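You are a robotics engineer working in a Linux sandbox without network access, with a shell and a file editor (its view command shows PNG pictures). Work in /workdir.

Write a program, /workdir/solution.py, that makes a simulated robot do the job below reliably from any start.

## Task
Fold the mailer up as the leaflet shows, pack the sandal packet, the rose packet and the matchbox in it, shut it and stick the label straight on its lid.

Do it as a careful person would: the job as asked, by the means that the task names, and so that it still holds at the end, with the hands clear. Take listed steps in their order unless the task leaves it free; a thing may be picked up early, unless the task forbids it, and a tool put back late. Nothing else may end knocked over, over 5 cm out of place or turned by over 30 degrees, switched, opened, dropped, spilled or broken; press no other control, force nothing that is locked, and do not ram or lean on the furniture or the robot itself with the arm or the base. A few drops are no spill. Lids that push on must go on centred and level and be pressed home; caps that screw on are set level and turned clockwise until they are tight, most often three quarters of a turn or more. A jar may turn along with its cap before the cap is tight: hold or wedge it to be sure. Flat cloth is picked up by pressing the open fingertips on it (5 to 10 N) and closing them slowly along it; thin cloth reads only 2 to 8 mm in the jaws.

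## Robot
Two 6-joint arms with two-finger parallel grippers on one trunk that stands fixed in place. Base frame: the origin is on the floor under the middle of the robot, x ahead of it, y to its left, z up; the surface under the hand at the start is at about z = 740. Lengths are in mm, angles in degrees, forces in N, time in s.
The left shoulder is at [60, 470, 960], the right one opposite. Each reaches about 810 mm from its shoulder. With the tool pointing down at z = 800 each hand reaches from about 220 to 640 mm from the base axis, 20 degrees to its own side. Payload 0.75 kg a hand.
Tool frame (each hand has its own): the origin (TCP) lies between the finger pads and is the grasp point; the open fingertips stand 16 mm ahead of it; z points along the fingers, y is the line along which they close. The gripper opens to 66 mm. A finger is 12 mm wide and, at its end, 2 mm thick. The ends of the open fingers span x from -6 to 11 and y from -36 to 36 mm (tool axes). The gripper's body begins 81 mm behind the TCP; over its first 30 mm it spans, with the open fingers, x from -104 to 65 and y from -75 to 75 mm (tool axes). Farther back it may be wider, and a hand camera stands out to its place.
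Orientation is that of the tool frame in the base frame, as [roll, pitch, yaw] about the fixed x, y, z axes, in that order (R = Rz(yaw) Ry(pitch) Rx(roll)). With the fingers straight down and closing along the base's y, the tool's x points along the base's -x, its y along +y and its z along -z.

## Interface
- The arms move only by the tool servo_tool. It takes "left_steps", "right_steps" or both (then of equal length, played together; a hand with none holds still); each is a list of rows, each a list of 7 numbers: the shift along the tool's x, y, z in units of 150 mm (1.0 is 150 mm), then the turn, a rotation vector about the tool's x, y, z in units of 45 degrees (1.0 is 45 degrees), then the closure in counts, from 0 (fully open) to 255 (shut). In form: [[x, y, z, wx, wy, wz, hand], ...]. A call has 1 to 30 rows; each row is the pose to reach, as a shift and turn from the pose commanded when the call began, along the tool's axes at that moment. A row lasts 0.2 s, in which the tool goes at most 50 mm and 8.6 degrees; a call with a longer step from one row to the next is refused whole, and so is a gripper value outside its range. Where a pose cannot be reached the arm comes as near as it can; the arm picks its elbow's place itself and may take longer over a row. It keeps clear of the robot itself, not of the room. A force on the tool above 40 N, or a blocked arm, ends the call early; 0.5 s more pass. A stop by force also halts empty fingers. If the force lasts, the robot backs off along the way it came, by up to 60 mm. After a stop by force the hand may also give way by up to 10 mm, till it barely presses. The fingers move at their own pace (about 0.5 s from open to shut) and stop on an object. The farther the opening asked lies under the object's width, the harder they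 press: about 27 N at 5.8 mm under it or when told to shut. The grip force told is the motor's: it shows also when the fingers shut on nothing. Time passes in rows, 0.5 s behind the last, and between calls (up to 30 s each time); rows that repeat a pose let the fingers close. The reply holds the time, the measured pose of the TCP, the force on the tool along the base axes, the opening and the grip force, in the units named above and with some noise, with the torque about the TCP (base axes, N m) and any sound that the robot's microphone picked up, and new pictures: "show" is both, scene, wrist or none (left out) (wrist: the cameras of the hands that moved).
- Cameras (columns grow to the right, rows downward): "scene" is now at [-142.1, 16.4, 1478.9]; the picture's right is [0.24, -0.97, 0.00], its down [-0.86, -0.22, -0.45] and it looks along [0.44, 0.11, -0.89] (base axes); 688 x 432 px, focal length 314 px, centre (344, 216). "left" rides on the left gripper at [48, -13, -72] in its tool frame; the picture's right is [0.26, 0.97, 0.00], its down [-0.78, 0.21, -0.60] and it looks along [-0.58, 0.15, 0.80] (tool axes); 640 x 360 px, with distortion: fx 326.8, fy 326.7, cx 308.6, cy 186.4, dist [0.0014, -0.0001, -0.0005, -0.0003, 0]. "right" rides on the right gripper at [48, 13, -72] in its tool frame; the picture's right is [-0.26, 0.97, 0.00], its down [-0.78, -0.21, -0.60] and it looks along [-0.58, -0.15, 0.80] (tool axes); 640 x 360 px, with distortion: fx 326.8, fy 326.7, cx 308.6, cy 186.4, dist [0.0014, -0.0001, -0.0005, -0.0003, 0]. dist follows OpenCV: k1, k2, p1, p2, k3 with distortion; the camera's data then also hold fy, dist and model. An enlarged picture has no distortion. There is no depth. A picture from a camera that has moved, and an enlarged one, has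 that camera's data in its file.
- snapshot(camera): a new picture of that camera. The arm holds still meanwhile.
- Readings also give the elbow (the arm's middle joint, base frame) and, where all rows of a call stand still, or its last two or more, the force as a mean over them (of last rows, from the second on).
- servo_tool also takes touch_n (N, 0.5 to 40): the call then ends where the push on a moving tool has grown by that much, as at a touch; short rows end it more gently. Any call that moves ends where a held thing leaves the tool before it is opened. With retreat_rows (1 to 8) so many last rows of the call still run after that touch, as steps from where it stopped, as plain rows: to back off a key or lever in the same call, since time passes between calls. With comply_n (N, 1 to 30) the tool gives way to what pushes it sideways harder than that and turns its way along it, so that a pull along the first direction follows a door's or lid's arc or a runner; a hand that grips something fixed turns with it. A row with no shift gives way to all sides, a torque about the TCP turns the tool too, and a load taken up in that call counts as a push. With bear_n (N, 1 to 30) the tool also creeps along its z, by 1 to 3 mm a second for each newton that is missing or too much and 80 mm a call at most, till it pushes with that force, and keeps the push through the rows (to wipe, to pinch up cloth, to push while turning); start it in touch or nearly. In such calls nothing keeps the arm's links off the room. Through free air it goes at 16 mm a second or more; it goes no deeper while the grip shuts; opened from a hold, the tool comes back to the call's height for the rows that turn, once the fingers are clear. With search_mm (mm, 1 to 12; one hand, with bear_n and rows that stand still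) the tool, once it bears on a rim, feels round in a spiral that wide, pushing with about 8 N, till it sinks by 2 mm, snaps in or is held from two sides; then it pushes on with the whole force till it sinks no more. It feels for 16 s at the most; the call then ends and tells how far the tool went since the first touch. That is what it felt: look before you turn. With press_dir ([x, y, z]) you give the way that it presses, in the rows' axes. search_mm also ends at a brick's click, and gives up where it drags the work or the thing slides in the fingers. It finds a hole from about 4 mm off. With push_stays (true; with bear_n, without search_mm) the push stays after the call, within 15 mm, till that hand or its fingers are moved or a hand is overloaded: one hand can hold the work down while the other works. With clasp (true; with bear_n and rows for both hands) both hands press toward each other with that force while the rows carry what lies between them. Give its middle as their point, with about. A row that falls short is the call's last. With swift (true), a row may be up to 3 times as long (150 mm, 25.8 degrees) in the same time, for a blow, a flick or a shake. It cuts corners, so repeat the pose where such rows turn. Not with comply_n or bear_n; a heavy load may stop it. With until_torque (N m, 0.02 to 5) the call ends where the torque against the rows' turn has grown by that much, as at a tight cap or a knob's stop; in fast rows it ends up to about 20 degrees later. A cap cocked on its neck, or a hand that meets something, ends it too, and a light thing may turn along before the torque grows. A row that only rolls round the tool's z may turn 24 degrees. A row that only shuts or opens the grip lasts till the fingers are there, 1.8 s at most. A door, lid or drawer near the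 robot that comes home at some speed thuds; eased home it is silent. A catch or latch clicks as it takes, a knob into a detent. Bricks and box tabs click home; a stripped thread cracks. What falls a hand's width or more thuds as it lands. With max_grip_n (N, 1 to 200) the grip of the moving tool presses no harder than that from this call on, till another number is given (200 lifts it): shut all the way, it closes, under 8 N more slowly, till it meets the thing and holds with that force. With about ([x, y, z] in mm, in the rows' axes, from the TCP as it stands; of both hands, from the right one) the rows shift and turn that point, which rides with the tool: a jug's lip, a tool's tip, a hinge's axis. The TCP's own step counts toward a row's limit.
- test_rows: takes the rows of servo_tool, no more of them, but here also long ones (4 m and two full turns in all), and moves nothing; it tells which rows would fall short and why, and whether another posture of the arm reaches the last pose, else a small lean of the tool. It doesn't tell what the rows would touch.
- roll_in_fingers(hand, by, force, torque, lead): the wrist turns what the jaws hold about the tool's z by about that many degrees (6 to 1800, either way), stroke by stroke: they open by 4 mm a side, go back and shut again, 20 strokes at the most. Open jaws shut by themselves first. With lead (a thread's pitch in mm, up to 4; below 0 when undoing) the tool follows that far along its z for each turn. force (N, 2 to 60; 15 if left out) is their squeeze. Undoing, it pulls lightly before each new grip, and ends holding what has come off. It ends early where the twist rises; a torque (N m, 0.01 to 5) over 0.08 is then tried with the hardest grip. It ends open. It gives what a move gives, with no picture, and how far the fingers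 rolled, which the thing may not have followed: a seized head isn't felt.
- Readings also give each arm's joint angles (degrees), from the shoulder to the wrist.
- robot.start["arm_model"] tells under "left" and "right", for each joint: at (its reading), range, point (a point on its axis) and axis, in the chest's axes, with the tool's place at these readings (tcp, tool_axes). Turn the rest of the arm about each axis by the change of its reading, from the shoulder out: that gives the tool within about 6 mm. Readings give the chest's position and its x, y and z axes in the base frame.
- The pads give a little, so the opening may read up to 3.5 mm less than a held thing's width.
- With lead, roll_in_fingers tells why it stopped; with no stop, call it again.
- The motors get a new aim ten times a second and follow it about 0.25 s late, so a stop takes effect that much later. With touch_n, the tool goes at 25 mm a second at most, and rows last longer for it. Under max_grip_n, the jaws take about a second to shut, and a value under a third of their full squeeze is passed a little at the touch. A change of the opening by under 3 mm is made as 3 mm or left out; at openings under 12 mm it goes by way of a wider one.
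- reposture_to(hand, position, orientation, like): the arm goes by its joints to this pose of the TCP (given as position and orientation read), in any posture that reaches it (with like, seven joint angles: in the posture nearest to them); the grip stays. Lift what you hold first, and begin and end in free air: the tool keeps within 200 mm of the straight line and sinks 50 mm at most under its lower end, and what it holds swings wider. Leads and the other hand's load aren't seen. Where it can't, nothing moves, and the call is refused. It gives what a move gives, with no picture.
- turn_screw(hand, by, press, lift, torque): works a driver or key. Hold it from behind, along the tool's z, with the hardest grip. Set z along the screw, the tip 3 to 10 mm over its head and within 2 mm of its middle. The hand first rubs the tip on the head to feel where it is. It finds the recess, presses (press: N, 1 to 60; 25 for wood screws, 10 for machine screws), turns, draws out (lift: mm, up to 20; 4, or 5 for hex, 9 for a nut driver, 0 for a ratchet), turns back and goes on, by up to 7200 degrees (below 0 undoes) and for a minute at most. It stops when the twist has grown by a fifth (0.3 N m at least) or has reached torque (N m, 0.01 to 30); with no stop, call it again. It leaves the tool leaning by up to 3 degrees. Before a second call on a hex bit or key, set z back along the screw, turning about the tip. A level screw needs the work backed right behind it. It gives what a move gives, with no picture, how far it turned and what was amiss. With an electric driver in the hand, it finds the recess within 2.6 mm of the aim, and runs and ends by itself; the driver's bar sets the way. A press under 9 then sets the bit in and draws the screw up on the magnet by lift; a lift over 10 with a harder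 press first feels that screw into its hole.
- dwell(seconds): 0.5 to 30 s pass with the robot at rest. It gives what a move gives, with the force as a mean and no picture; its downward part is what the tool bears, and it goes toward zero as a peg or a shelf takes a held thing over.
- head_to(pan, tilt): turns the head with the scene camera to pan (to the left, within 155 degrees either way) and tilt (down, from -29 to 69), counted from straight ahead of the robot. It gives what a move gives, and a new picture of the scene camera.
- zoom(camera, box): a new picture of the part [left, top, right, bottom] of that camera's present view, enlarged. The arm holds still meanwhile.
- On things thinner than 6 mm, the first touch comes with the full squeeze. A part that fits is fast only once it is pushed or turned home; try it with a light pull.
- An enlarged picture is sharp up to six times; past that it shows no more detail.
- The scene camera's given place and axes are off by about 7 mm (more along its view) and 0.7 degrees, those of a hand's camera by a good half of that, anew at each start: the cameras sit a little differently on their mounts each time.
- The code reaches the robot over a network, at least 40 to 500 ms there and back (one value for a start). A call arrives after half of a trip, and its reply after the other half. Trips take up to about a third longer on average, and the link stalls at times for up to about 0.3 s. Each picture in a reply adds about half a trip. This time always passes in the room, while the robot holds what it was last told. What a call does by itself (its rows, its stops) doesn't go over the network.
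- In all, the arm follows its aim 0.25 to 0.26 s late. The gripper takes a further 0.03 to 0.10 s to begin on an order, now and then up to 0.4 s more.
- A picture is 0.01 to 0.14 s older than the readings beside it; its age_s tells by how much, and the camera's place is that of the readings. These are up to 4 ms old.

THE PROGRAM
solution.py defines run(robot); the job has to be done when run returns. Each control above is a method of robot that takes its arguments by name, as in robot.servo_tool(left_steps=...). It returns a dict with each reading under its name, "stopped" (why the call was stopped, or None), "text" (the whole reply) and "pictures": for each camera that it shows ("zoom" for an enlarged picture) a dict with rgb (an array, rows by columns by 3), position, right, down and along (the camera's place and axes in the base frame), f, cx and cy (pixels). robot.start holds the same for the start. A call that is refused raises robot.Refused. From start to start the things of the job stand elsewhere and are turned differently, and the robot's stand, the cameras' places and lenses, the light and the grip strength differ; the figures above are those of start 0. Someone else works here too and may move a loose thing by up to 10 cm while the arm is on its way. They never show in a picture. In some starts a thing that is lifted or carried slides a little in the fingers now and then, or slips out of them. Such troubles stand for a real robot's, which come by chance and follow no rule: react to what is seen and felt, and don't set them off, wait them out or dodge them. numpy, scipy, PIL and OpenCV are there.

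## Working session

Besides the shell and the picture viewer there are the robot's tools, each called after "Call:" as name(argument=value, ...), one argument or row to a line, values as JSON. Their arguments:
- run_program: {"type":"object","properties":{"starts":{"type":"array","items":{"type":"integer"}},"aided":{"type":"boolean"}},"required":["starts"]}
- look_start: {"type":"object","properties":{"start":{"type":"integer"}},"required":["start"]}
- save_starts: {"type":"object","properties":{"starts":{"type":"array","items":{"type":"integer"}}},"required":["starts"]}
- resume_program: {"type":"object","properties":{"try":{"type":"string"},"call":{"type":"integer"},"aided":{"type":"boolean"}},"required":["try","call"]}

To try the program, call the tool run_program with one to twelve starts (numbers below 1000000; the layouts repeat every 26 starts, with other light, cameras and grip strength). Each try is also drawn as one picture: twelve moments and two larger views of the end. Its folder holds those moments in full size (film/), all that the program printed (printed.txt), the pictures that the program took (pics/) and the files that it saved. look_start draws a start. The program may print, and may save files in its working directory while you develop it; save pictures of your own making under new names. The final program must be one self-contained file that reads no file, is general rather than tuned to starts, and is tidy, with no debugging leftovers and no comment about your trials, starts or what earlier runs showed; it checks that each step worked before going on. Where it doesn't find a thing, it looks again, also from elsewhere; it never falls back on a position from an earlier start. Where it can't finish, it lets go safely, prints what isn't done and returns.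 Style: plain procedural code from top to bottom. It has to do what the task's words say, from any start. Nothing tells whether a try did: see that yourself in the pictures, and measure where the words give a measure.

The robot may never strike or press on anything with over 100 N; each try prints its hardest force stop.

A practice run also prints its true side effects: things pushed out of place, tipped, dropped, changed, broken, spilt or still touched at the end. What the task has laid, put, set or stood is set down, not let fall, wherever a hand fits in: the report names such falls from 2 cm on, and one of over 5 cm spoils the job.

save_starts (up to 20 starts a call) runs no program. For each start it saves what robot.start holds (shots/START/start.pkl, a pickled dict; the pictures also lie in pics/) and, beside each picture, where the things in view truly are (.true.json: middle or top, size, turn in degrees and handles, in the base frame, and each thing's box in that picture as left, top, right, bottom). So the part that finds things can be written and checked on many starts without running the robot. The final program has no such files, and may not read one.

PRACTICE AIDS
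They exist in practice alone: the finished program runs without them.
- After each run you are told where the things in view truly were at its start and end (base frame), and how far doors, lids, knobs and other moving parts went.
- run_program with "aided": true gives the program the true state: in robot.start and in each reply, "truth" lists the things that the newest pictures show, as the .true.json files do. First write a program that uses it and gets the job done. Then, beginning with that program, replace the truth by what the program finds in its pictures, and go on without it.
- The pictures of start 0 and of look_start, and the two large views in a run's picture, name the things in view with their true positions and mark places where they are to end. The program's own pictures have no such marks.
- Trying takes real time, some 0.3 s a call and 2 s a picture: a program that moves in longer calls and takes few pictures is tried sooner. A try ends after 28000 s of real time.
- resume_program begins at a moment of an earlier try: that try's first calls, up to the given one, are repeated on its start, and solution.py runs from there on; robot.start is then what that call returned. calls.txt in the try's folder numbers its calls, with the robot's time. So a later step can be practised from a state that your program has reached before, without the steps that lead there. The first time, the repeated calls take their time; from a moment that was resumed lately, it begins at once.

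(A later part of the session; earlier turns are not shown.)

View /workdir/view/a.png

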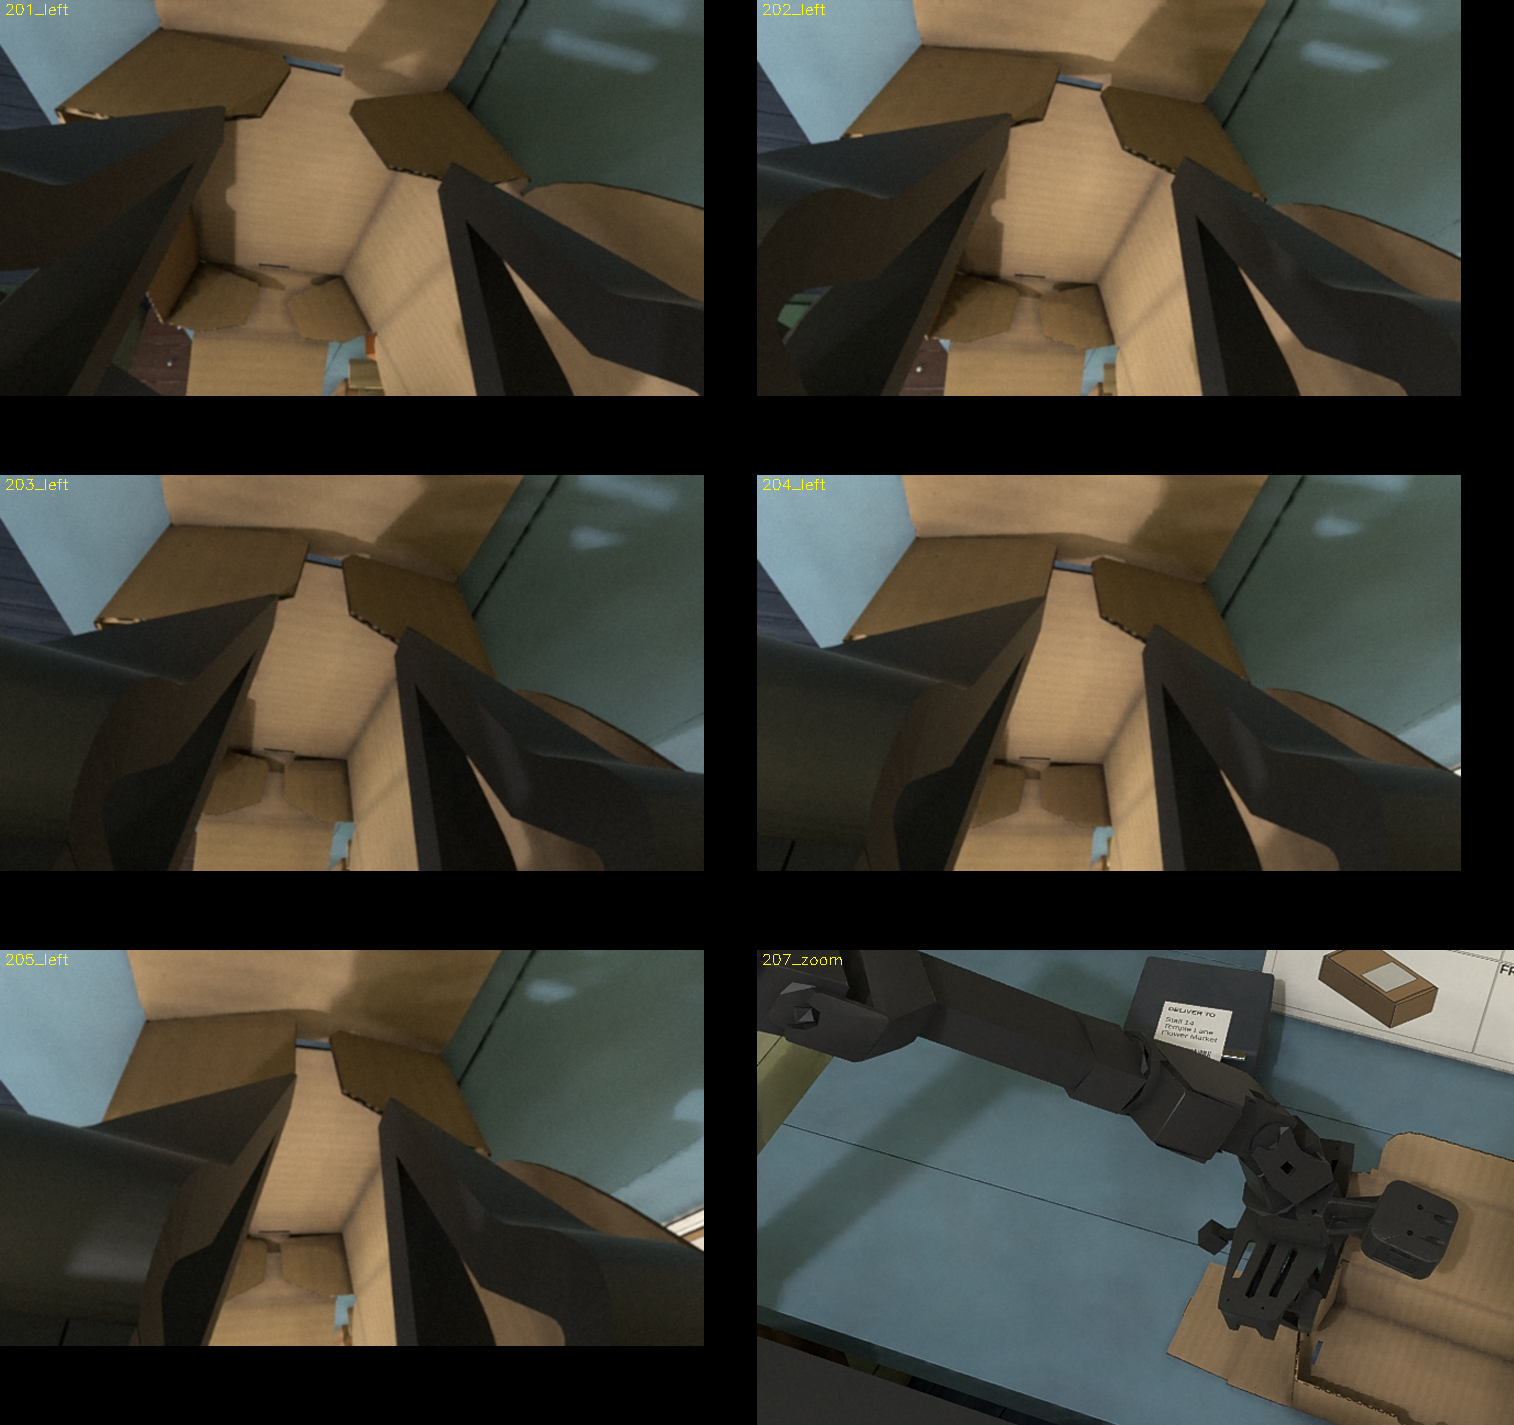

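```bash
cd /workdir && ls -la . src dev && wc -l src/*
```

```text
.:
total 48
drwxr-xr-x  9 agent agent 4096 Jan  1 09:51 .
drwxr-xr-x 22 root  root  4096 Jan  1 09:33 ..
drwxr-xr-x  2 agent agent 4096 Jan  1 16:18 dev
drwxr-xr-x  2 agent agent 4096 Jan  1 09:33 pics
drwxr-xr-x 44 agent agent 4096 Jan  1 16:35 runs
drwxr-xr-x 28 agent agent 4096 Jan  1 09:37 shots
-rw-r--r--  1 agent agent  105 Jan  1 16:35 solution.py
drwxr-xr-x  2 agent agent 4096 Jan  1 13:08 src
drwxr-xr-x  3 agent agent 4096 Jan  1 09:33 start0
drwxr-xr-x  2 agent agent 4096 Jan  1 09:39 view

dev:
total 140
drwxr-xr-x 2 agent agent 4096 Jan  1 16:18 .
drwxr-xr-x 9 agent agent 4096 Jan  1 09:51 ..
-rw-r--r-- 1 agent agent  469 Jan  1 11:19 build.py
-rw-r--r-- 1 agent agent 4186 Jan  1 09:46 cal0.py
-rw-r--r-- 1 agent agent 2924 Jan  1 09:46 cal1.py
-rw-r--r-- 1 agent agent  910 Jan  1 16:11 calls.py
-rw-r--r-- 1 agent agent 1353 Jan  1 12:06 common.py
-rw-r--r-- 1 agent agent 3698 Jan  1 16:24 dry.py
-rw-r--r-- 1 agent agent  978 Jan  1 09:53 e1.py
-rw-r--r-- 1 agent agent  485 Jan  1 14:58 e10.py
-rw-r--r-- 1 agent agent  447 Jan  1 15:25 e11.py
-rw-r--r-- 1 agent agent 1112 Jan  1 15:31 e12.py
-rw-r--r-- 1 agent agent 2048 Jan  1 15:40 e13.py
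-rw-r--r-- 1 agent agent  509 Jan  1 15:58 e14.py
-rw-r--r-- 1 agent agent  802 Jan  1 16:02 e15.py
-rw-r--r-- 1 agent agent  494 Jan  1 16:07 e16.py
-rw-r--r-- 1 agent agent 1002 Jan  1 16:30 e17.py
-rw-r--r-- 1 agent agent 2165 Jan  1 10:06 e2.py
-rw-r--r-- 1 agent agent  749 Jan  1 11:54 e3.py
-rw-r--r-- 1 agent agent  865 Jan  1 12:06 e4.py
-rw-r--r-- 1 agent agent 1929 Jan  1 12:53 e5.py
-rw-r--r-- 1 agent agent 2313 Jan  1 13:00 e6.py
-rw-r--r-- 1 agent agent 2704 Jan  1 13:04 e7.py
-rw-r--r-- 1 agent agent 1194 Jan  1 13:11 e8.py
-rw-r--r-- 1 agent agent  308 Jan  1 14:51 e9.py
-rw-r--r-- 1 agent agent 2507 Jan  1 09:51 fingfit.py
-rw-r--r-- 1 agent agent 1046 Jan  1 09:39 geom.py
-rw-r--r-- 1 agent agent 3298 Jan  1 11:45 harness.py
-rwxr-xr-x 1 agent agent  322 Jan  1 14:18 last.sh
-rw-r--r-- 1 agent agent  681 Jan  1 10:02 load.py
-rw-r--r-- 1 agent agent  413 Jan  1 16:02 mk.py
-rw-r--r-- 1 agent agent  792 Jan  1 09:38 mont.py
-rw-r--r-- 1 agent agent  665 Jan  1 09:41 rect.py
-rw-r--r-- 1 agent agent  616 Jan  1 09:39 tile.py

src:
total 56
drwxr-xr-x 2 agent agent  4096 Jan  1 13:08 .
drwxr-xr-x 9 agent agent  4096 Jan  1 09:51 ..
-rw-r--r-- 1 agent agent 10091 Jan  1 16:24 10_base.py
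-rw-r--r-- 1 agent agent  2845 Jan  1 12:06 15_box.py
-rw-r--r-- 1 agent agent 13422 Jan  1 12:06 20_see.py
-rw-r--r-- 1 agent agent  1690 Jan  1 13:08 25_hand.py
-rw-r--r-- 1 agent agent 12223 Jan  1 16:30 30_fold.py
  269 src/10_base.py
   58 src/15_box.py
  268 src/20_see.py
   54 src/25_hand.py
  254 src/30_fold.py
  903 total
```

```bash
cd /workdir && cat src/10_base.py src/15_box.py src/25_hand.py
```

```text
import cv2
import numpy as np
from scipy.ndimage import map_coordinates
from scipy.optimize import least_squares
from scipy.spatial.transform import Rotation

HANDS = ("left", "right")
SIDE = {"left": 1, "right": -1}
TABLE = 740.0
CARD = 1.5
UP = np.array([0.0, 0.0, 1.0])
OPEN, SHUT = 0, 255
TIP = np.array([2.5, 0.0, 16.0])
UPPER_ARM, UPPER_ARM_LEAN, FOREARM, HAND = 305.9, 11.31, 300.0, 199.7
JOINT_LOW = np.array([-172, -100, 6, -170, -100, -171])
JOINT_HIGH = np.array([172, 68, 174, 170, 122, 171])
TOOL_IN_ARM = np.array([[0.0, 0, 1], [0, 1, 0], [-1, 0, 0]])

STIFFNESS = np.array([1.2, 4.6, 4.0, 1.2, 2.0, 0.15])
LAG_MIDDLE = np.array([0.0, -0.45, 0.25, 0.0, -0.3, 0.0])
LAG_SWING = np.array([0.17, 0.68, 0.45, 0.25, 0.25, 0.3])

S = {}


class Failed(Exception):
    """A step of the job could not be done."""


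# ---------------------------------------------------------------- geometry

def vec(*a):
    return np.array(a, float)


def unit(v):
    return np.asarray(v, float) / np.linalg.norm(v)


def sin(a):
    return np.sin(np.radians(a))


def cos(a):
    return np.cos(np.radians(a))


def tan(a):
    return np.tan(np.radians(a))


def atan2(y, x):
    return np.degrees(np.arctan2(y, x))


def wrap(a, period=360):
    return (a + period / 2) % period - period / 2


def rx(a):
    return np.array([[1, 0, 0], [0, cos(a), -sin(a)], [0, sin(a), cos(a)]])


def ry(a):
    return np.array([[cos(a), 0, sin(a)], [0, 1, 0], [-sin(a), 0, cos(a)]])


def rz(a):
    return np.array([[cos(a), -sin(a), 0], [sin(a), cos(a), 0], [0, 0, 1]])


def turn(w):
    return cv2.Rodrigues(np.radians(np.asarray(w, float)))[0]


def turn_of(R):
    return Rotation.from_matrix(R).as_rotvec(degrees=True)


def tool_axes(along, closing):
    """Tool orientation with the fingers along one direction, closing as near as can be along another."""
    z = unit(along)
    y = unit(closing - z * np.dot(closing, z))
    return np.column_stack([np.cross(y, z), y, z])


# ---------------------------------------------------------------- arm kinematics

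def shoulder(hand):
    return vec(60, 470 * SIDE[hand], 960)


def forward(hand, q):
    """TCP pose for the joints: waist, shoulder, elbow, forearm roll, wrist pitch, wrist roll."""
    waist = rz(q[0])
    fore = waist @ ry(q[1] + q[2] - 90)
    R = fore @ rx(q[3]) @ ry(q[4]) @ rx(q[5]) @ TOOL_IN_ARM
    elbow = shoulder(hand) + waist @ ry(q[1] + UPPER_ARM_LEAN) @ UP * UPPER_ARM
    return elbow + fore[:, 0] * FOREARM + R[:, 2] * HAND, R


def inverse(hand, p, R):
    """Joints for a TCP pose, with the elbow up and the wrist bent down."""
    w = p - R[:, 2] * HAND - shoulder(hand)
    d = np.linalg.norm(w)
    at_shoulder = np.degrees(np.arccos(np.clip((UPPER_ARM**2 + d * d - FOREARM**2) / (2 * UPPER_ARM * d), -1, 1)))
    at_elbow = np.degrees(np.arccos(np.clip((UPPER_ARM**2 + FOREARM**2 - d * d) / (2 * UPPER_ARM * FOREARM), -1, 1)))
    q0 = atan2(w[1], w[0])
    q1 = atan2(np.hypot(w[0], w[1]), w[2]) - at_shoulder - UPPER_ARM_LEAN
    q2 = 180 - at_elbow + UPPER_ARM_LEAN
    M = (rz(q0) @ ry(q1 + q2 - 90)).T @ R @ TOOL_IN_ARM.T
    return vec(q0, q1, q2, atan2(M[1, 0], -M[2, 0]), atan2(np.hypot(M[1, 0], M[2, 0]), M[0, 0]), atan2(M[0, 1], M[0, 2]))


def read_pose(reply, hand):
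    angles = reply[hand + "_orientation"]
    return vec(*reply[hand + "_position"]), Rotation.from_euler("xyz", angles, degrees=True).as_matrix()


def read_joints(reply, hand):
    return inverse(hand, *read_pose(reply, hand))


def pose_of(hand):
    """Where the TCP truly is."""
    return forward(hand, read_joints(S["reply"], hand) + S["offset"][hand])


def aim_of(hand):
    """Where the TCP is truly told to be."""
    return forward(hand, S["aim"][hand] + S["offset"][hand])


def joints_for(hand, p, R):
    return inverse(hand, p, R) - S["offset"][hand]


def reachable(hand, p, R):
    q = joints_for(hand, p, R)
    return bool(np.all(q > JOINT_LOW) and np.all(q < JOINT_HIGH) and q[2] > 22 and q[4] > 8)


# ---------------------------------------------------------------- moving

def begin(robot):
    S.update(robot=robot, reply=robot.start, offset={h: np.zeros(6) for h in HANDS}, grip={h: OPEN for h in HANDS},
             command={}, aim={}, push={}, heading={})
    for hand in HANDS:
        take_reading_as_aim(hand)


def take_reading_as_aim(hand):
    S["command"][hand] = S["aim"][hand] = read_joints(S["reply"], hand)
    S["push"][hand], S["heading"][hand] = np.zeros(3), np.zeros(6)


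def wind_up(hand, q, push):
    """How far the soft joints must be told past their place for the fingertips to push with that force."""
    if not push.any():
        return np.zeros(6)
    tips = [p + R @ TIP for p, R in (forward(hand, q + d) for d in np.vstack([np.zeros(6), np.eye(6) * 0.01]))]
    return (np.array(tips[1:]) - tips[0]) @ push / (1000 * np.radians(0.01)) / STIFFNESS


def led(hand, path):
    """Commands for rows: each joint is told ahead of its aim by what load, friction and weight hold it back."""
    before, heading, out = S["aim"][hand] + wind_up(hand, S["aim"][hand], S["push"][hand]), S["heading"][hand], []
    for q, grip, push in path:
        loaded = q + wind_up(hand, q, push)
        heading = np.clip(heading + (loaded - before) / 0.12, -1, 1)
        out.append(dict(command=loaded + LAG_MIDDLE + LAG_SWING * heading, grip=grip, aim=q, push=push, heading=heading))
        before = loaded
    return out


def paced(rows):
    """The hands' rows at equal length, with rows put in wherever a step is longer than the robot takes."""
    out, before = {hand: [] for hand in rows}, {hand: S["command"][hand] for hand in rows}
    for k in range(max(len(path) for path in rows.values())):
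        now = {hand: path[min(k, len(path) - 1)] for hand, path in rows.items()}
        ends = [(forward(hand, before[hand]), forward(hand, now[hand]["command"])) for hand in rows]
        parts = 1 + int(max(max(np.linalg.norm(b[0] - a[0]) / 46, np.linalg.norm(turn_of(a[1].T @ b[1])) / 8) for a, b in ends))
        for hand, row in now.items():
            out[hand] += [dict(row, command=q) for q in np.linspace(before[hand], row["command"], parts + 1)[1:]]
            before[hand] = row["command"]
    return out


def play(rows, show="none", **options):
    """Run rows of (joint aims, closure, push) for one hand or both. Returns why the robot stopped, or None."""
    rows = paced({hand: led(hand, path) for hand, path in rows.items()})
    count = max(len(r) for r in rows.values())
    for first in range(0, count, 30):
        steps, last = {}, {}
        for hand, path in rows.items():
            p0, R0 = forward(hand, S["command"][hand])
            steps[hand + "_steps"] = []
            for last[hand] in path[first:first + 30]:
                p, R = forward(hand, last[hand]["command"])
                row = [*(R0.T @ (p - p0) / 150), *(turn_of(R0.T @ R) / 45), last[hand]["grip"]]
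                steps[hand + "_steps"].append([float(x) for x in row])
        reply = S["robot"].servo_tool(show=show if first + 30 >= count else "none", **steps, **options)
        S["reply"] = reply
        why = reply["stopped"] or next((v for k, v in reply.items() if "out of reach" in k), None)
        for hand in rows:
            for name, value in last[hand].items():
                S[name][hand] = value
            if why:
                take_reading_as_aim(hand)
        if why:
            if reply["stopped"]:
                for hand in set(HANDS) - set(rows):
                    S["command"][hand] = read_joints(reply, hand)
                    if S["push"][hand].any():
                        play({hand: [(S["aim"][hand], S["grip"][hand], S["push"][hand] * share) for share in (0.5, 1, 1)]})
            return why
    return None


def rows_through(hand, poses, step=20.0, grip=None, rest=0):
    """Rows that take the TCP along straight lines through true poses: (position, axes) or (position, axes, push)."""
    grip = S["grip"][hand] if grip is None else grip
    (p0, R0), f0 = aim_of(hand), S["push"][hand]
    rows = []
    for p, R, *push in poses:
        w, f = turn_of(R0.T @ R), push[0] if push else np.zeros(3)
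        n = int(max(np.linalg.norm(p - p0) / step, np.linalg.norm(w) / min(5.5, step * 0.7),
                    np.linalg.norm(f - f0) / 4, 0.5) + 0.999)
        for t in np.arange(1, n + 1) / n:
            rows.append((joints_for(hand, p0 + (p - p0) * t, R0 @ turn(w * t)), grip, f0 + (f - f0) * t))
        p0, R0, f0 = p, R, f
    return rows + rows[-1:] * rest


def rows_swing(hand, p, R, grip=None, rest=0):
    """Rows that take the arm to a true pose by its joints, easing in and out."""
    grip = S["grip"][hand] if grip is None else grip
    q0, q1 = S["aim"][hand], joints_for(hand, p, R)
    poses = [forward(hand, q0 + (q1 - q0) * t) for t in np.linspace(0, 1, 11)]
    rate = max(max(np.linalg.norm(b[0] - a[0]) / 42, np.linalg.norm(turn_of(a[1].T @ b[1])) / 7.2)
               for a, b in zip(poses, poses[1:]))
    speeds = np.r_[0.5, np.ones(int(rate * 10)), 0.5, 0.2]
    rows = [(q0 + (q1 - q0) * t, grip, np.zeros(3)) for t in np.cumsum(speeds) / speeds.sum()]
    return rows + rows[-1:] * rest


def parked(hand):
    return vec(290, 410 * SIDE[hand], 1040), tool_axes(-UP, vec(0, 1, 0))


# ---------------------------------------------------------------- cameras

def camera_of(picture):
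    axes = np.column_stack([picture["right"], picture["down"], picture["along"]])
    return dict(picture, p=vec(*picture["position"]), R=Rotation.from_matrix(axes).as_matrix())


def project(cam, points):
    d = (points - cam["p"]) @ cam["R"]
    x, y = d[..., 0] / d[..., 2], d[..., 1] / d[..., 2]
    if cam.get("dist") is not None:
        k, r = cam["dist"], x * x + y * y
        s = 1 + k[0] * r + k[1] * r * r
        x, y = (x * s + 2 * k[2] * x * y + k[3] * (r + 2 * x * x), y * s + k[2] * (r + 2 * y * y) + 2 * k[3] * x * y)
    return np.stack([cam["cx"] - 0.5 + cam["f"] * x, cam["cy"] - 0.5 + cam.get("fy", cam["f"]) * y], -1)


def nudged(cam, x):
    return dict(cam, p=cam["p"] + x[:3], R=turn(x[3:]) @ cam["R"])


# ---------------------------------------------------------------- the mailer's shape
# Its own axes: x to its right, y from the front wall towards the lid, z up; the origin is its floor's middle.
# Each panel has a parent, a point on its crease, the way it sticks out from there, and its outline, all in the flat blank.

def mirrored(half):
    return half + [(-x, y) for x, y in half[::-1]]


def list_panels():
    notch = [(-9, -92), (-4, -88.5), (4, -88.5), (9, -92)]
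    panels = {
        "floor": (None, (0, 0), (0, 1), mirrored([(85.7, -51), (85.7, 51)])),
        "front": ("floor", (0, -51), (0, -1), mirrored([(11.2, -99), (83.3, -99), (83.3, -51)]) + notch),
        "back": ("floor", (0, 51), (0, 1), mirrored([(83.3, 51), (83.3, 99)])),
        "lid": ("back", (0, 99), (0, 1), mirrored([(78, 99), (78, 198)])),
        "tuck": ("lid", (0, 198), (0, 1), mirrored([(73, 198), (73, 223), (71.6, 232.4), (65.3, 239.3), (55, 241.3)]))}
    ear = [(83.3, 52.5), (127, 53.3), (130.3, 57), (130.3, 82), (105.5, 96), (83.3, 97.5)]
    inner = [(138.7, -49.4), (184.9, -46.3), (184.9, -9.5), (187.8, -9), (187.8, 9), (184.9, 9.5), (184.9, 46.3), (138.7, 49.4)]
    wing = [(78, 99), (80.3, 98.9), (90.7, 102.9), (100.8, 112.3), (109.5, 125.6), (117.5, 143), (117.5, 180.5), (78, 194)]
    for hand, s in SIDE.items():
        for name, parent, crease, outline in (
                ("front ear", "front", 83.3, [(x, -y) for x, y in ear[::-1]]), ("back ear", "back", 83.3, ear),
                ("outer", "floor", 85.7, [(85.7, -52), (133.8, -52), (133.8, 52), (85.7, 52)]),
                ("top", hand + " outer", 133.8, [(133.8, -49.4), (138.7, -49.4), (138.7, 49.4), (133.8, 49.4)]),
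                ("inner", hand + " top", 138.7, inner), ("wing", "lid", 78, wing)):
            panels[hand + " " + name] = (parent, (-s * crease, 0), (-s, 0), [(-s * x, y) for x, y in outline[::-s]])
    return panels


PANELS = list_panels()


def folded(name, angles, points):
    """Where points of a panel, given in the flat blank, lie in the mailer's axes with the creases at these angles."""
    points = np.asarray(points, float)
    while name != "floor":
        parent, crease, out, _ = PANELS[name]
        pivot = vec(*crease, CARD / 2)
        points = (points - pivot) @ turn(np.cross(vec(*out, 0), UP) * angles.get(name, 0.0)).T + pivot
        name = parent
    return points


def place(pose, points):
    """Points in the axes of a thing at pose (x, y, yaw), in the base frame; z counts from the table."""
    return np.asarray(points, float) @ rz(pose[2]).T + vec(pose[0], pose[1], TABLE)


def at(*point):
    """A point in the mailer's axes, in the base frame."""
    return place(S["box"], point)


def way(*direction):
    """A direction in the mailer's axes, in the base frame."""
    return rz(S["box"][2]) @ vec(*direction)


# ---------------------------------------------------------------- hand poses

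def counts(opening):
    return int(round(np.clip(255 * (1 - opening / 66), 0, 255)))


def opening_of(hand):
    return S["reply"][hand + "_opening"]


def leaning(towards, closing, mount):
    """Tool axes from directions in the mailer's axes: where the wrist lies from the fingertips, the line along
    which the fingers close, and the side on which the bulky camera mount is to stand."""
    R = tool_axes(-way(*towards), way(*closing))
    return R if R[:, 0] @ way(*mount) < 0 else R @ rz(180)


def tip_at(point, R, side=0, opening=0.0):
    """TCP pose that puts a fingertip (that on the side of a direction, or the middle of both) at a point."""
    finger = np.sign(R[:, 1] @ side) if np.ndim(side) else 0
    return point - R @ (TIP + vec(0, finger * opening / 2, 0)), R


def tip_of(hand, side=0):
    p, R = pose_of(hand)
    return p - tip_at(np.zeros(3), R, side, opening_of(hand))[0]


def corner_drop(R):
    """How far a fingertip's lower corner lies under the middle of its end."""
    return 5 * abs(R[2, 0])


def move(hand, poses, step=20.0, opening=None, rest=0, **options):
    grip = None if opening is None else counts(opening)
    return play({hand: rows_through(hand, poses, step, grip, rest)}, **options)


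def swing(hand, pose, opening=None, **options):
    return play({hand: rows_swing(hand, *pose, None if opening is None else counts(opening))}, **options)


def shifted(pose, by):
    return pose[0] + by, pose[1]


def wait(seconds):
    S["reply"] = S["robot"].dwell(seconds=seconds)


def park(*hands):
    play({hand: rows_swing(hand, *parked(hand)) for hand in hands})
```

```bash
cd /workdir && cat src/30_fold.py
```

```text
# ---------------------------------------------------------------- folding

def press(hand, x, y, R, opening, force):
    """Set the fingertips on the flat card and press it to the table."""
    pose = tip_at(at(x, y, CARD + corner_drop(R) + abs(R[2, 1]) * (opening / 2 + 1)), R)
    swing(hand, shifted(pose, UP * 85), opening, max_grip_n=200)
    move(hand, [shifted(pose, UP * 10)], rest=2)
    move(hand, [pose, (*pose, -UP * force)], step=4, rest=1)
    return pose


def press_floor(hand, x, y, towards, opening, force):
    return press(hand, x, y, leaning(towards, np.cross(towards, UP), UP - vec(*towards) * (1, 1, 0)), opening, force)


def let_go(hand):
    pose = aim_of(hand)
    play({hand: rows_through(hand, [pose, shifted(pose, UP * 8)], 4) })
    move(hand, [shifted(pose, UP * 85)])


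def drag(hand, goal):
    """Slide the mailer over the table to a pose."""
    out = rz(-S["box"][2]) @ unit((shoulder(hand) - (at(0, 0, 0) + place(goal, (0, 0, 0))) / 2) * (1, 1, 0))
    p, R = press_floor(hand, 0, 0, out * 0.3 + UP, 64, 5)
    start, change = S["box"], vec(*(goal - S["box"])[:2], wrap(goal[2] - S["box"][2]))

    def pose(change):
        return place(start + change, (0, 0, 0)) + rz(change[2]) @ (p - at(0, 0, 0)), rz(change[2]) @ R, -UP * 5

    move(hand, [pose(change * t) for t in np.linspace(0.2, 1, 5)], step=8, rest=2)
    (aimed, axes), (got, turned) = aim_of(hand), pose_of(hand)
    move(hand, [pose(change + vec(*(aimed - got)[:2], turn_of(axes @ turned.T)[2]))], step=4, rest=2)
    got, turned = pose_of(hand)
    move(hand, [(vec(*got[:2], p[2]), turned), (vec(*got[:2], p[2] + 8), turned)], step=4)
    move(hand, [(got + UP * 85, turned)])
    S["box"] = start + change


def pry(hand, edge, out, length, mount, top, start=0.0, gap=5.0, force=7, hold=0):
    """Bend a flap up with one hand: one fingertip presses the card down just inside the crease, the other pinches
    the flap's edge towards it, and the hand tilts about the first. Tells whether the edge came along."""
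    out = vec(*out)
    pivot = at(*edge, CARD) - way(*out) * (length + 3.5)
    upright, axis, down = leaning(UP, out, mount), np.cross(way(*out), UP), -UP * 13
    width = length * cos(start) + 3.5

    def pose(tilt, opening, height=0.0):
        return tip_at(pivot + UP * height, turn(axis * tilt) @ upright, -way(*out), opening)

    wide = width + gap
    swing(hand, pose(0, wide, 70), wide, max_grip_n=200)
    move(hand, [pose(-1.5, wide, 10)], rest=2)
    move(hand, [pose(-1.5, wide), (*pose(-1.5, wide), down)], step=4, rest=1)
    move(hand, [(*pose(-1.5, width), down)], opening=width - 8, rest=6, max_grip_n=force)
    pinched = opening_of(hand)
    move(hand, [(*pose(tilt, pinched), down) for tilt in np.linspace(3, top, 5)], step=4)
    held = S["reply"][hand + "_grasp_force"] > 2
    note("pry", width, pinched, opening_of(hand), S["reply"][hand + "_grasp_force"], angles())
    if held and hold:
        wait(hold)
    move(hand, [pose(top, pinched, 1)], step=8, opening=pinched + 1, max_grip_n=200)
    move(hand, [pose(top, pinched + 5, 3)], opening=pinched + 5, rest=1)
    move(hand, [pose(top * 0.6, pinched + 5, 6), pose(0, pinched + 5, 16), pose(0, pinched + 5, 70)], step=12)
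    return held


def front_wall_grasp(floor, wall, lean=31):
    """The left hand's pose for holding the front wall, with the floor rolled up about the back crease by an angle
    and the wall pointing at another angle, counted from the lid's way upward."""
    crease = vec(-35, 51 - 102 * cos(floor), 102 * sin(floor) + CARD / 2)
    along = vec(0, cos(wall), sin(wall))
    R = leaning(along - vec(tan(lean), 0, 0), (0, sin(wall), -cos(wall)), (-1, 0, 0))
    return tip_at(at(*(crease + along * 24)), R)


def raise_front_wall():
    """With the floor held down, lift the front wall's edge on a finger pad till it stands, and take hold of it."""
    R, inward = leaning((-0.6, -0.05, 1), (0, 1, 0), (-1, 0, 0)), way(0, 1, 0)

    def pose(angle, back=0):
        return tip_at(at(-33, -51.75 - 48 * cos(angle) - back, max(48 * sin(angle) - 12, 1 + corner_drop(R))), R, -inward, 66)

    start = S["angles"]["front"]
    swing("left", shifted(pose(start, 7), UP * 70), 66, max_grip_n=200)
    move("left", [shifted(pose(start, 7), UP * 10), pose(start, 7)], step=10, rest=1)
    move("left", [pose(start)] + [(*pose(a), inward * 2.5) for a in np.linspace(start, 85, 13)], step=5, rest=1)
    p, R = front_wall_grasp(0, 95)
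    play({"left": [(joints_for("left", p + inward * o / 2, R), counts(o), np.zeros(3))
                   for o in (66, 60, 50, 40, 30, 20, 10, 0, 0, 0)]})


def crease_back_wall():
    """With the lid held flat, roll the floor over it by the front wall, and back again."""
    def pose(floor, push):
        return (*front_wall_grasp(floor, 95 - floor / 4, 31 + floor / 14),
                way(0, cos(floor), -sin(floor)) * push + way(0, sin(floor), cos(floor)) * push * min(1, floor / 80))

    press("right", 62, 178, leaning((0.6, 0.05, 1), (1, 0, 0), (0, 1, 0)), 0, 14)
    for b0, b1 in ((0, 45), (45, 90), (90, 123)):
        move("left", [pose(b, 2) for b in np.linspace(b0, b1, 7)[1:]], step=10, rest=1)
        note(state("left")); close(b1, zs=(0, 200))
    wait(8)
    move("left", [pose(b, 0) for b in np.linspace(115, 72, 5)], step=10, rest=1)
    let_go("right")
    park("right")
    close('holder gone', zs=(0, 200))
    move("left", [pose(b, 0) for b in np.linspace(65, 0, 8)], step=10, rest=1)


def crease_front_wall():
    """With the floor held down, push the front wall well past upright with the nearer finger."""
    R, inward = leaning((-0.6, 0, 1), (0, 1, 0), (-1, 0, 0)), way(0, 1, 0)

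    def pose(angle, push=0):
        return (*tip_at(at(-35, -52 - 34 * cos(angle), 34 * sin(angle)), R, -inward, 40), way(0, sin(angle), cos(angle)) * push)

    move("left", [aim_of("left")], opening=40, rest=2)
    move("left", [pose(a, (a - 80) / 14) for a in np.linspace(85, 130, 6)], step=6, rest=1)
    note(state("left"), angles())
    wait(8)
    move("left", [pose(a) for a in np.linspace(115, 55, 4)] + [shifted(pose(55), way(-30, 0, 70))], step=10)


def fold_ear(hand, wall):
    """Sweep an ear in with a fingertip, far past square, so that it springs back to about square."""
    s = -SIDE[hand]
    end, opening, lean, last = (1, 50, 0, 40) if wall == "back" else (-1, 0, 0.12, 36)
    R = leaning((0.5 * s, lean, 1), (0, 1, 0), (-s, 0, 0))

    def pose(x, y, z=17):
        return tip_at(at(s * x, end * y, z), R, way(0, end, 0), opening)

    arc = [(121, 56), (114, 41), (103, 31), (89, 28), (77, 29), (68, last - 6), (63, last)]
    swing(hand, pose(180, 78, 70), opening, max_grip_n=200)
    move(hand, [pose(155, 78), pose(123, 78)], step=12)
    move(hand, [pose(*p) for p in arc], step=8, rest=2)
    note(state(hand)); close('ear')
    wait(8)
    move(hand, [pose(*p) for p in arc[-2:1:-1]] + [pose(130, 28, 30), pose(160, 28, 85)], step=12)


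def raise_side(hand):
    """Lift the side's pried end on a finger pad and push its outer wall up against the ears."""
    s = -SIDE[hand]
    R, inward = leaning((0.45 * s, -0.2, 1), (1, 0, 0), (0, 1, 0)), way(-s, 0, 0)

    def pose(x, z):
        return tip_at(at(s * x, -24, z + corner_drop(R)), R, -inward, 66)

    swing(hand, pose(198, 70), 66, max_grip_n=200)
    move(hand, [pose(198, 10), pose(196, 1.5)], step=10, rest=1)
    for path in ([(186, 1), (180, 4), (172, 14)], [(160, 30), (145, 44)], [(128, 50), (108, 46)], [(95, 40), (84, 38)]):
        move(hand, [(*pose(x, z), inward * 1.5) for x, z in path], step=6, rest=1)
        note(state(hand)); close('side', xs=(0, 190), ys=(-70, 70))
    wait(5)
    move(hand, [pose(110, 40), pose(135, 45), pose(145, 100)], step=12)


def stand_walls(hand):
    """Stand the front and back walls up with one hand: its fingertips bear on the top edges of the two ears of its
    side and draw them together."""
    s = -SIDE[hand]

    def contacts(share, front, back):
        angles = dict(S["angles"], front=front, back=back)
        return [folded(f"{hand} {wall} ear", angles, (s * (105.5 + 24.8 * t), end * (96 - 14 * t), CARD / 2))
                for wall, end, t in (("front", -1, share + 0.25), ("back", 1, share))]

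    def row(front, back, push, lift=0.0):
        a, b = contacts(share, front, back)
        a[0] = b[0] = (a[0] + b[0]) / 2 - s * np.clip(push - 4, 0, 8) * 0.7
        R = leaning(np.cross((1, 0, 0), unit(b - a)) + (0.3 * s, 0, 0), b - a, (-s, 0, 0))
        force = way(0, -max(push - 4, 0) * 0.42, -push)
        return joints_for(hand, *tip_at(at(*(a + b) / 2) + UP * lift, R)), counts(np.linalg.norm(b - a) - 1), force

    start = vec(S["angles"]["front"], S["angles"]["back"])
    share = next((t for t in np.arange(0.4, 0.6, 0.01) if np.linalg.norm(np.subtract(*contacts(t, *start))) < 66.5), 0.6)
    above = forward(hand, row(*start, 0, 10)[0] + S["offset"][hand])
    play({hand: rows_swing(hand, *shifted(above, way(s * 30, 0, 40)), row(*start, 0)[1])}, max_grip_n=200)
    move(hand, [above], step=10, rest=2)
    play({hand: [row(*start, push, lift) for push, lift in ((0, 6), (0, 3), (0, 0), (2, 0), (4, 0), (4, 0))]}, show='both')
    note(share, state(hand), angles())
    play({hand: [row(*start, push) for push in (7, 10, 12, 12)]}, show='both')
    note(share, state(hand), angles())
    told = vec(85, 85)
    for ts in (np.linspace(0, 0.5, 6), np.r_[np.linspace(0.5, 1, 6), 1, 1]):
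        play({hand: [row(*(start + (told - start) * t), 12) for t in ts]}, show='both')
    for _ in range(3):
        note(told, state(hand), angles())
        short = 87.5 - vec(ang('front'), ang('back'))
        if np.all(abs(short) < 2) or np.isnan(short).any():
            break
        told += np.clip(short, -4, 4)
        play({hand: [row(*told, 12)] * 4}, show='both')
    S["angles"].update(front=87, back=87)


def roll_side(hand):
    """Roll the side's inner wall over the ears with one finger while the other backs the outer wall; then pinch
    both lightly and slide down them, which draws the tab into its slot."""
    s = -SIDE[hand]
    R, inward = leaning((0, -0.22, 1), (1, 0, 0), (0, -1, 0)), way(-s, 0, 0)

    def row(outer, fold):
        creases = {hand + " outer": outer, hand + " top": fold / 2, hand + " inner": fold / 2}
        tip, under = folded(hand + " inner", creases, [(s * 174, -3, 0), (s * 174, -3, 1)])
        opening = np.clip(88.5 - s * tip[0], 0, 44) if fold > 90 else 44
        return joints_for(hand, *tip_at(at(*tip), R, inward, opening)), counts(opening), way(*(under - tip)) * 1.5

    start = forward(hand, row(20, 20)[0] + S["offset"][hand])
    swing(hand, shifted(start, UP * 60), 44, max_grip_n=200)
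    move(hand, [start], step=12)
    play({hand: [row(o, 20) for o in np.linspace(20, 72, 12)] + [row(o, f) for o, f in np.linspace((74, 25), (86, 60), 7)]}, show='both')
    note(state(hand), angles())
    play({hand: [row(86 + max(0, f - 120) / 15, f) for f in np.r_[np.linspace(65, 180, 27), 180, 180]]}, show='both')
    note(state(hand), angles())
    pinch = tip_at(at(s * 83.3, -3, 16), R)
    move(hand, [pinch], opening=0, rest=8, max_grip_n=3, show='both')
    note(state(hand), angles())
    move(hand, [shifted(pinch, -UP * 9)], step=1, rest=2, show='both')
    note(state(hand), angles())
    return clicked()


def clicked():
    return "click" in S["reply"].get("heard", "")


def side_grasp(hand, height):
    return tip_at(at(-SIDE[hand] * 83.3, -3, height), leaning((0, -0.22, 1), (1, 0, 0), (0, -1, 0)))


def click_side(hand):
    """Press the side's top strip down till its tab clicks home."""
    pose = side_grasp(hand, 50)
    move(hand, [aim_of(hand)], opening=30, rest=3, max_grip_n=200)
    move(hand, [shifted(pose, UP * 12)], step=10)
    move(hand, [shifted(pose, UP * 10)], opening=0, rest=3)
    move(hand, [pose], step=4)
    for force in range(4, 23, 3):
        move(hand, [(*pose, -UP * force)], step=4, rest=1, show='both')
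        note(force, state(hand), angles())
        if clicked():
            return True
    return False


def leave_ears(hand):
    pose = aim_of(hand)
    move(hand, [pose, shifted(pose, UP * 8)], step=3, rest=1)
    move(hand, [shifted(pose, way(-SIDE[hand] * 50, -30, 70))])
```

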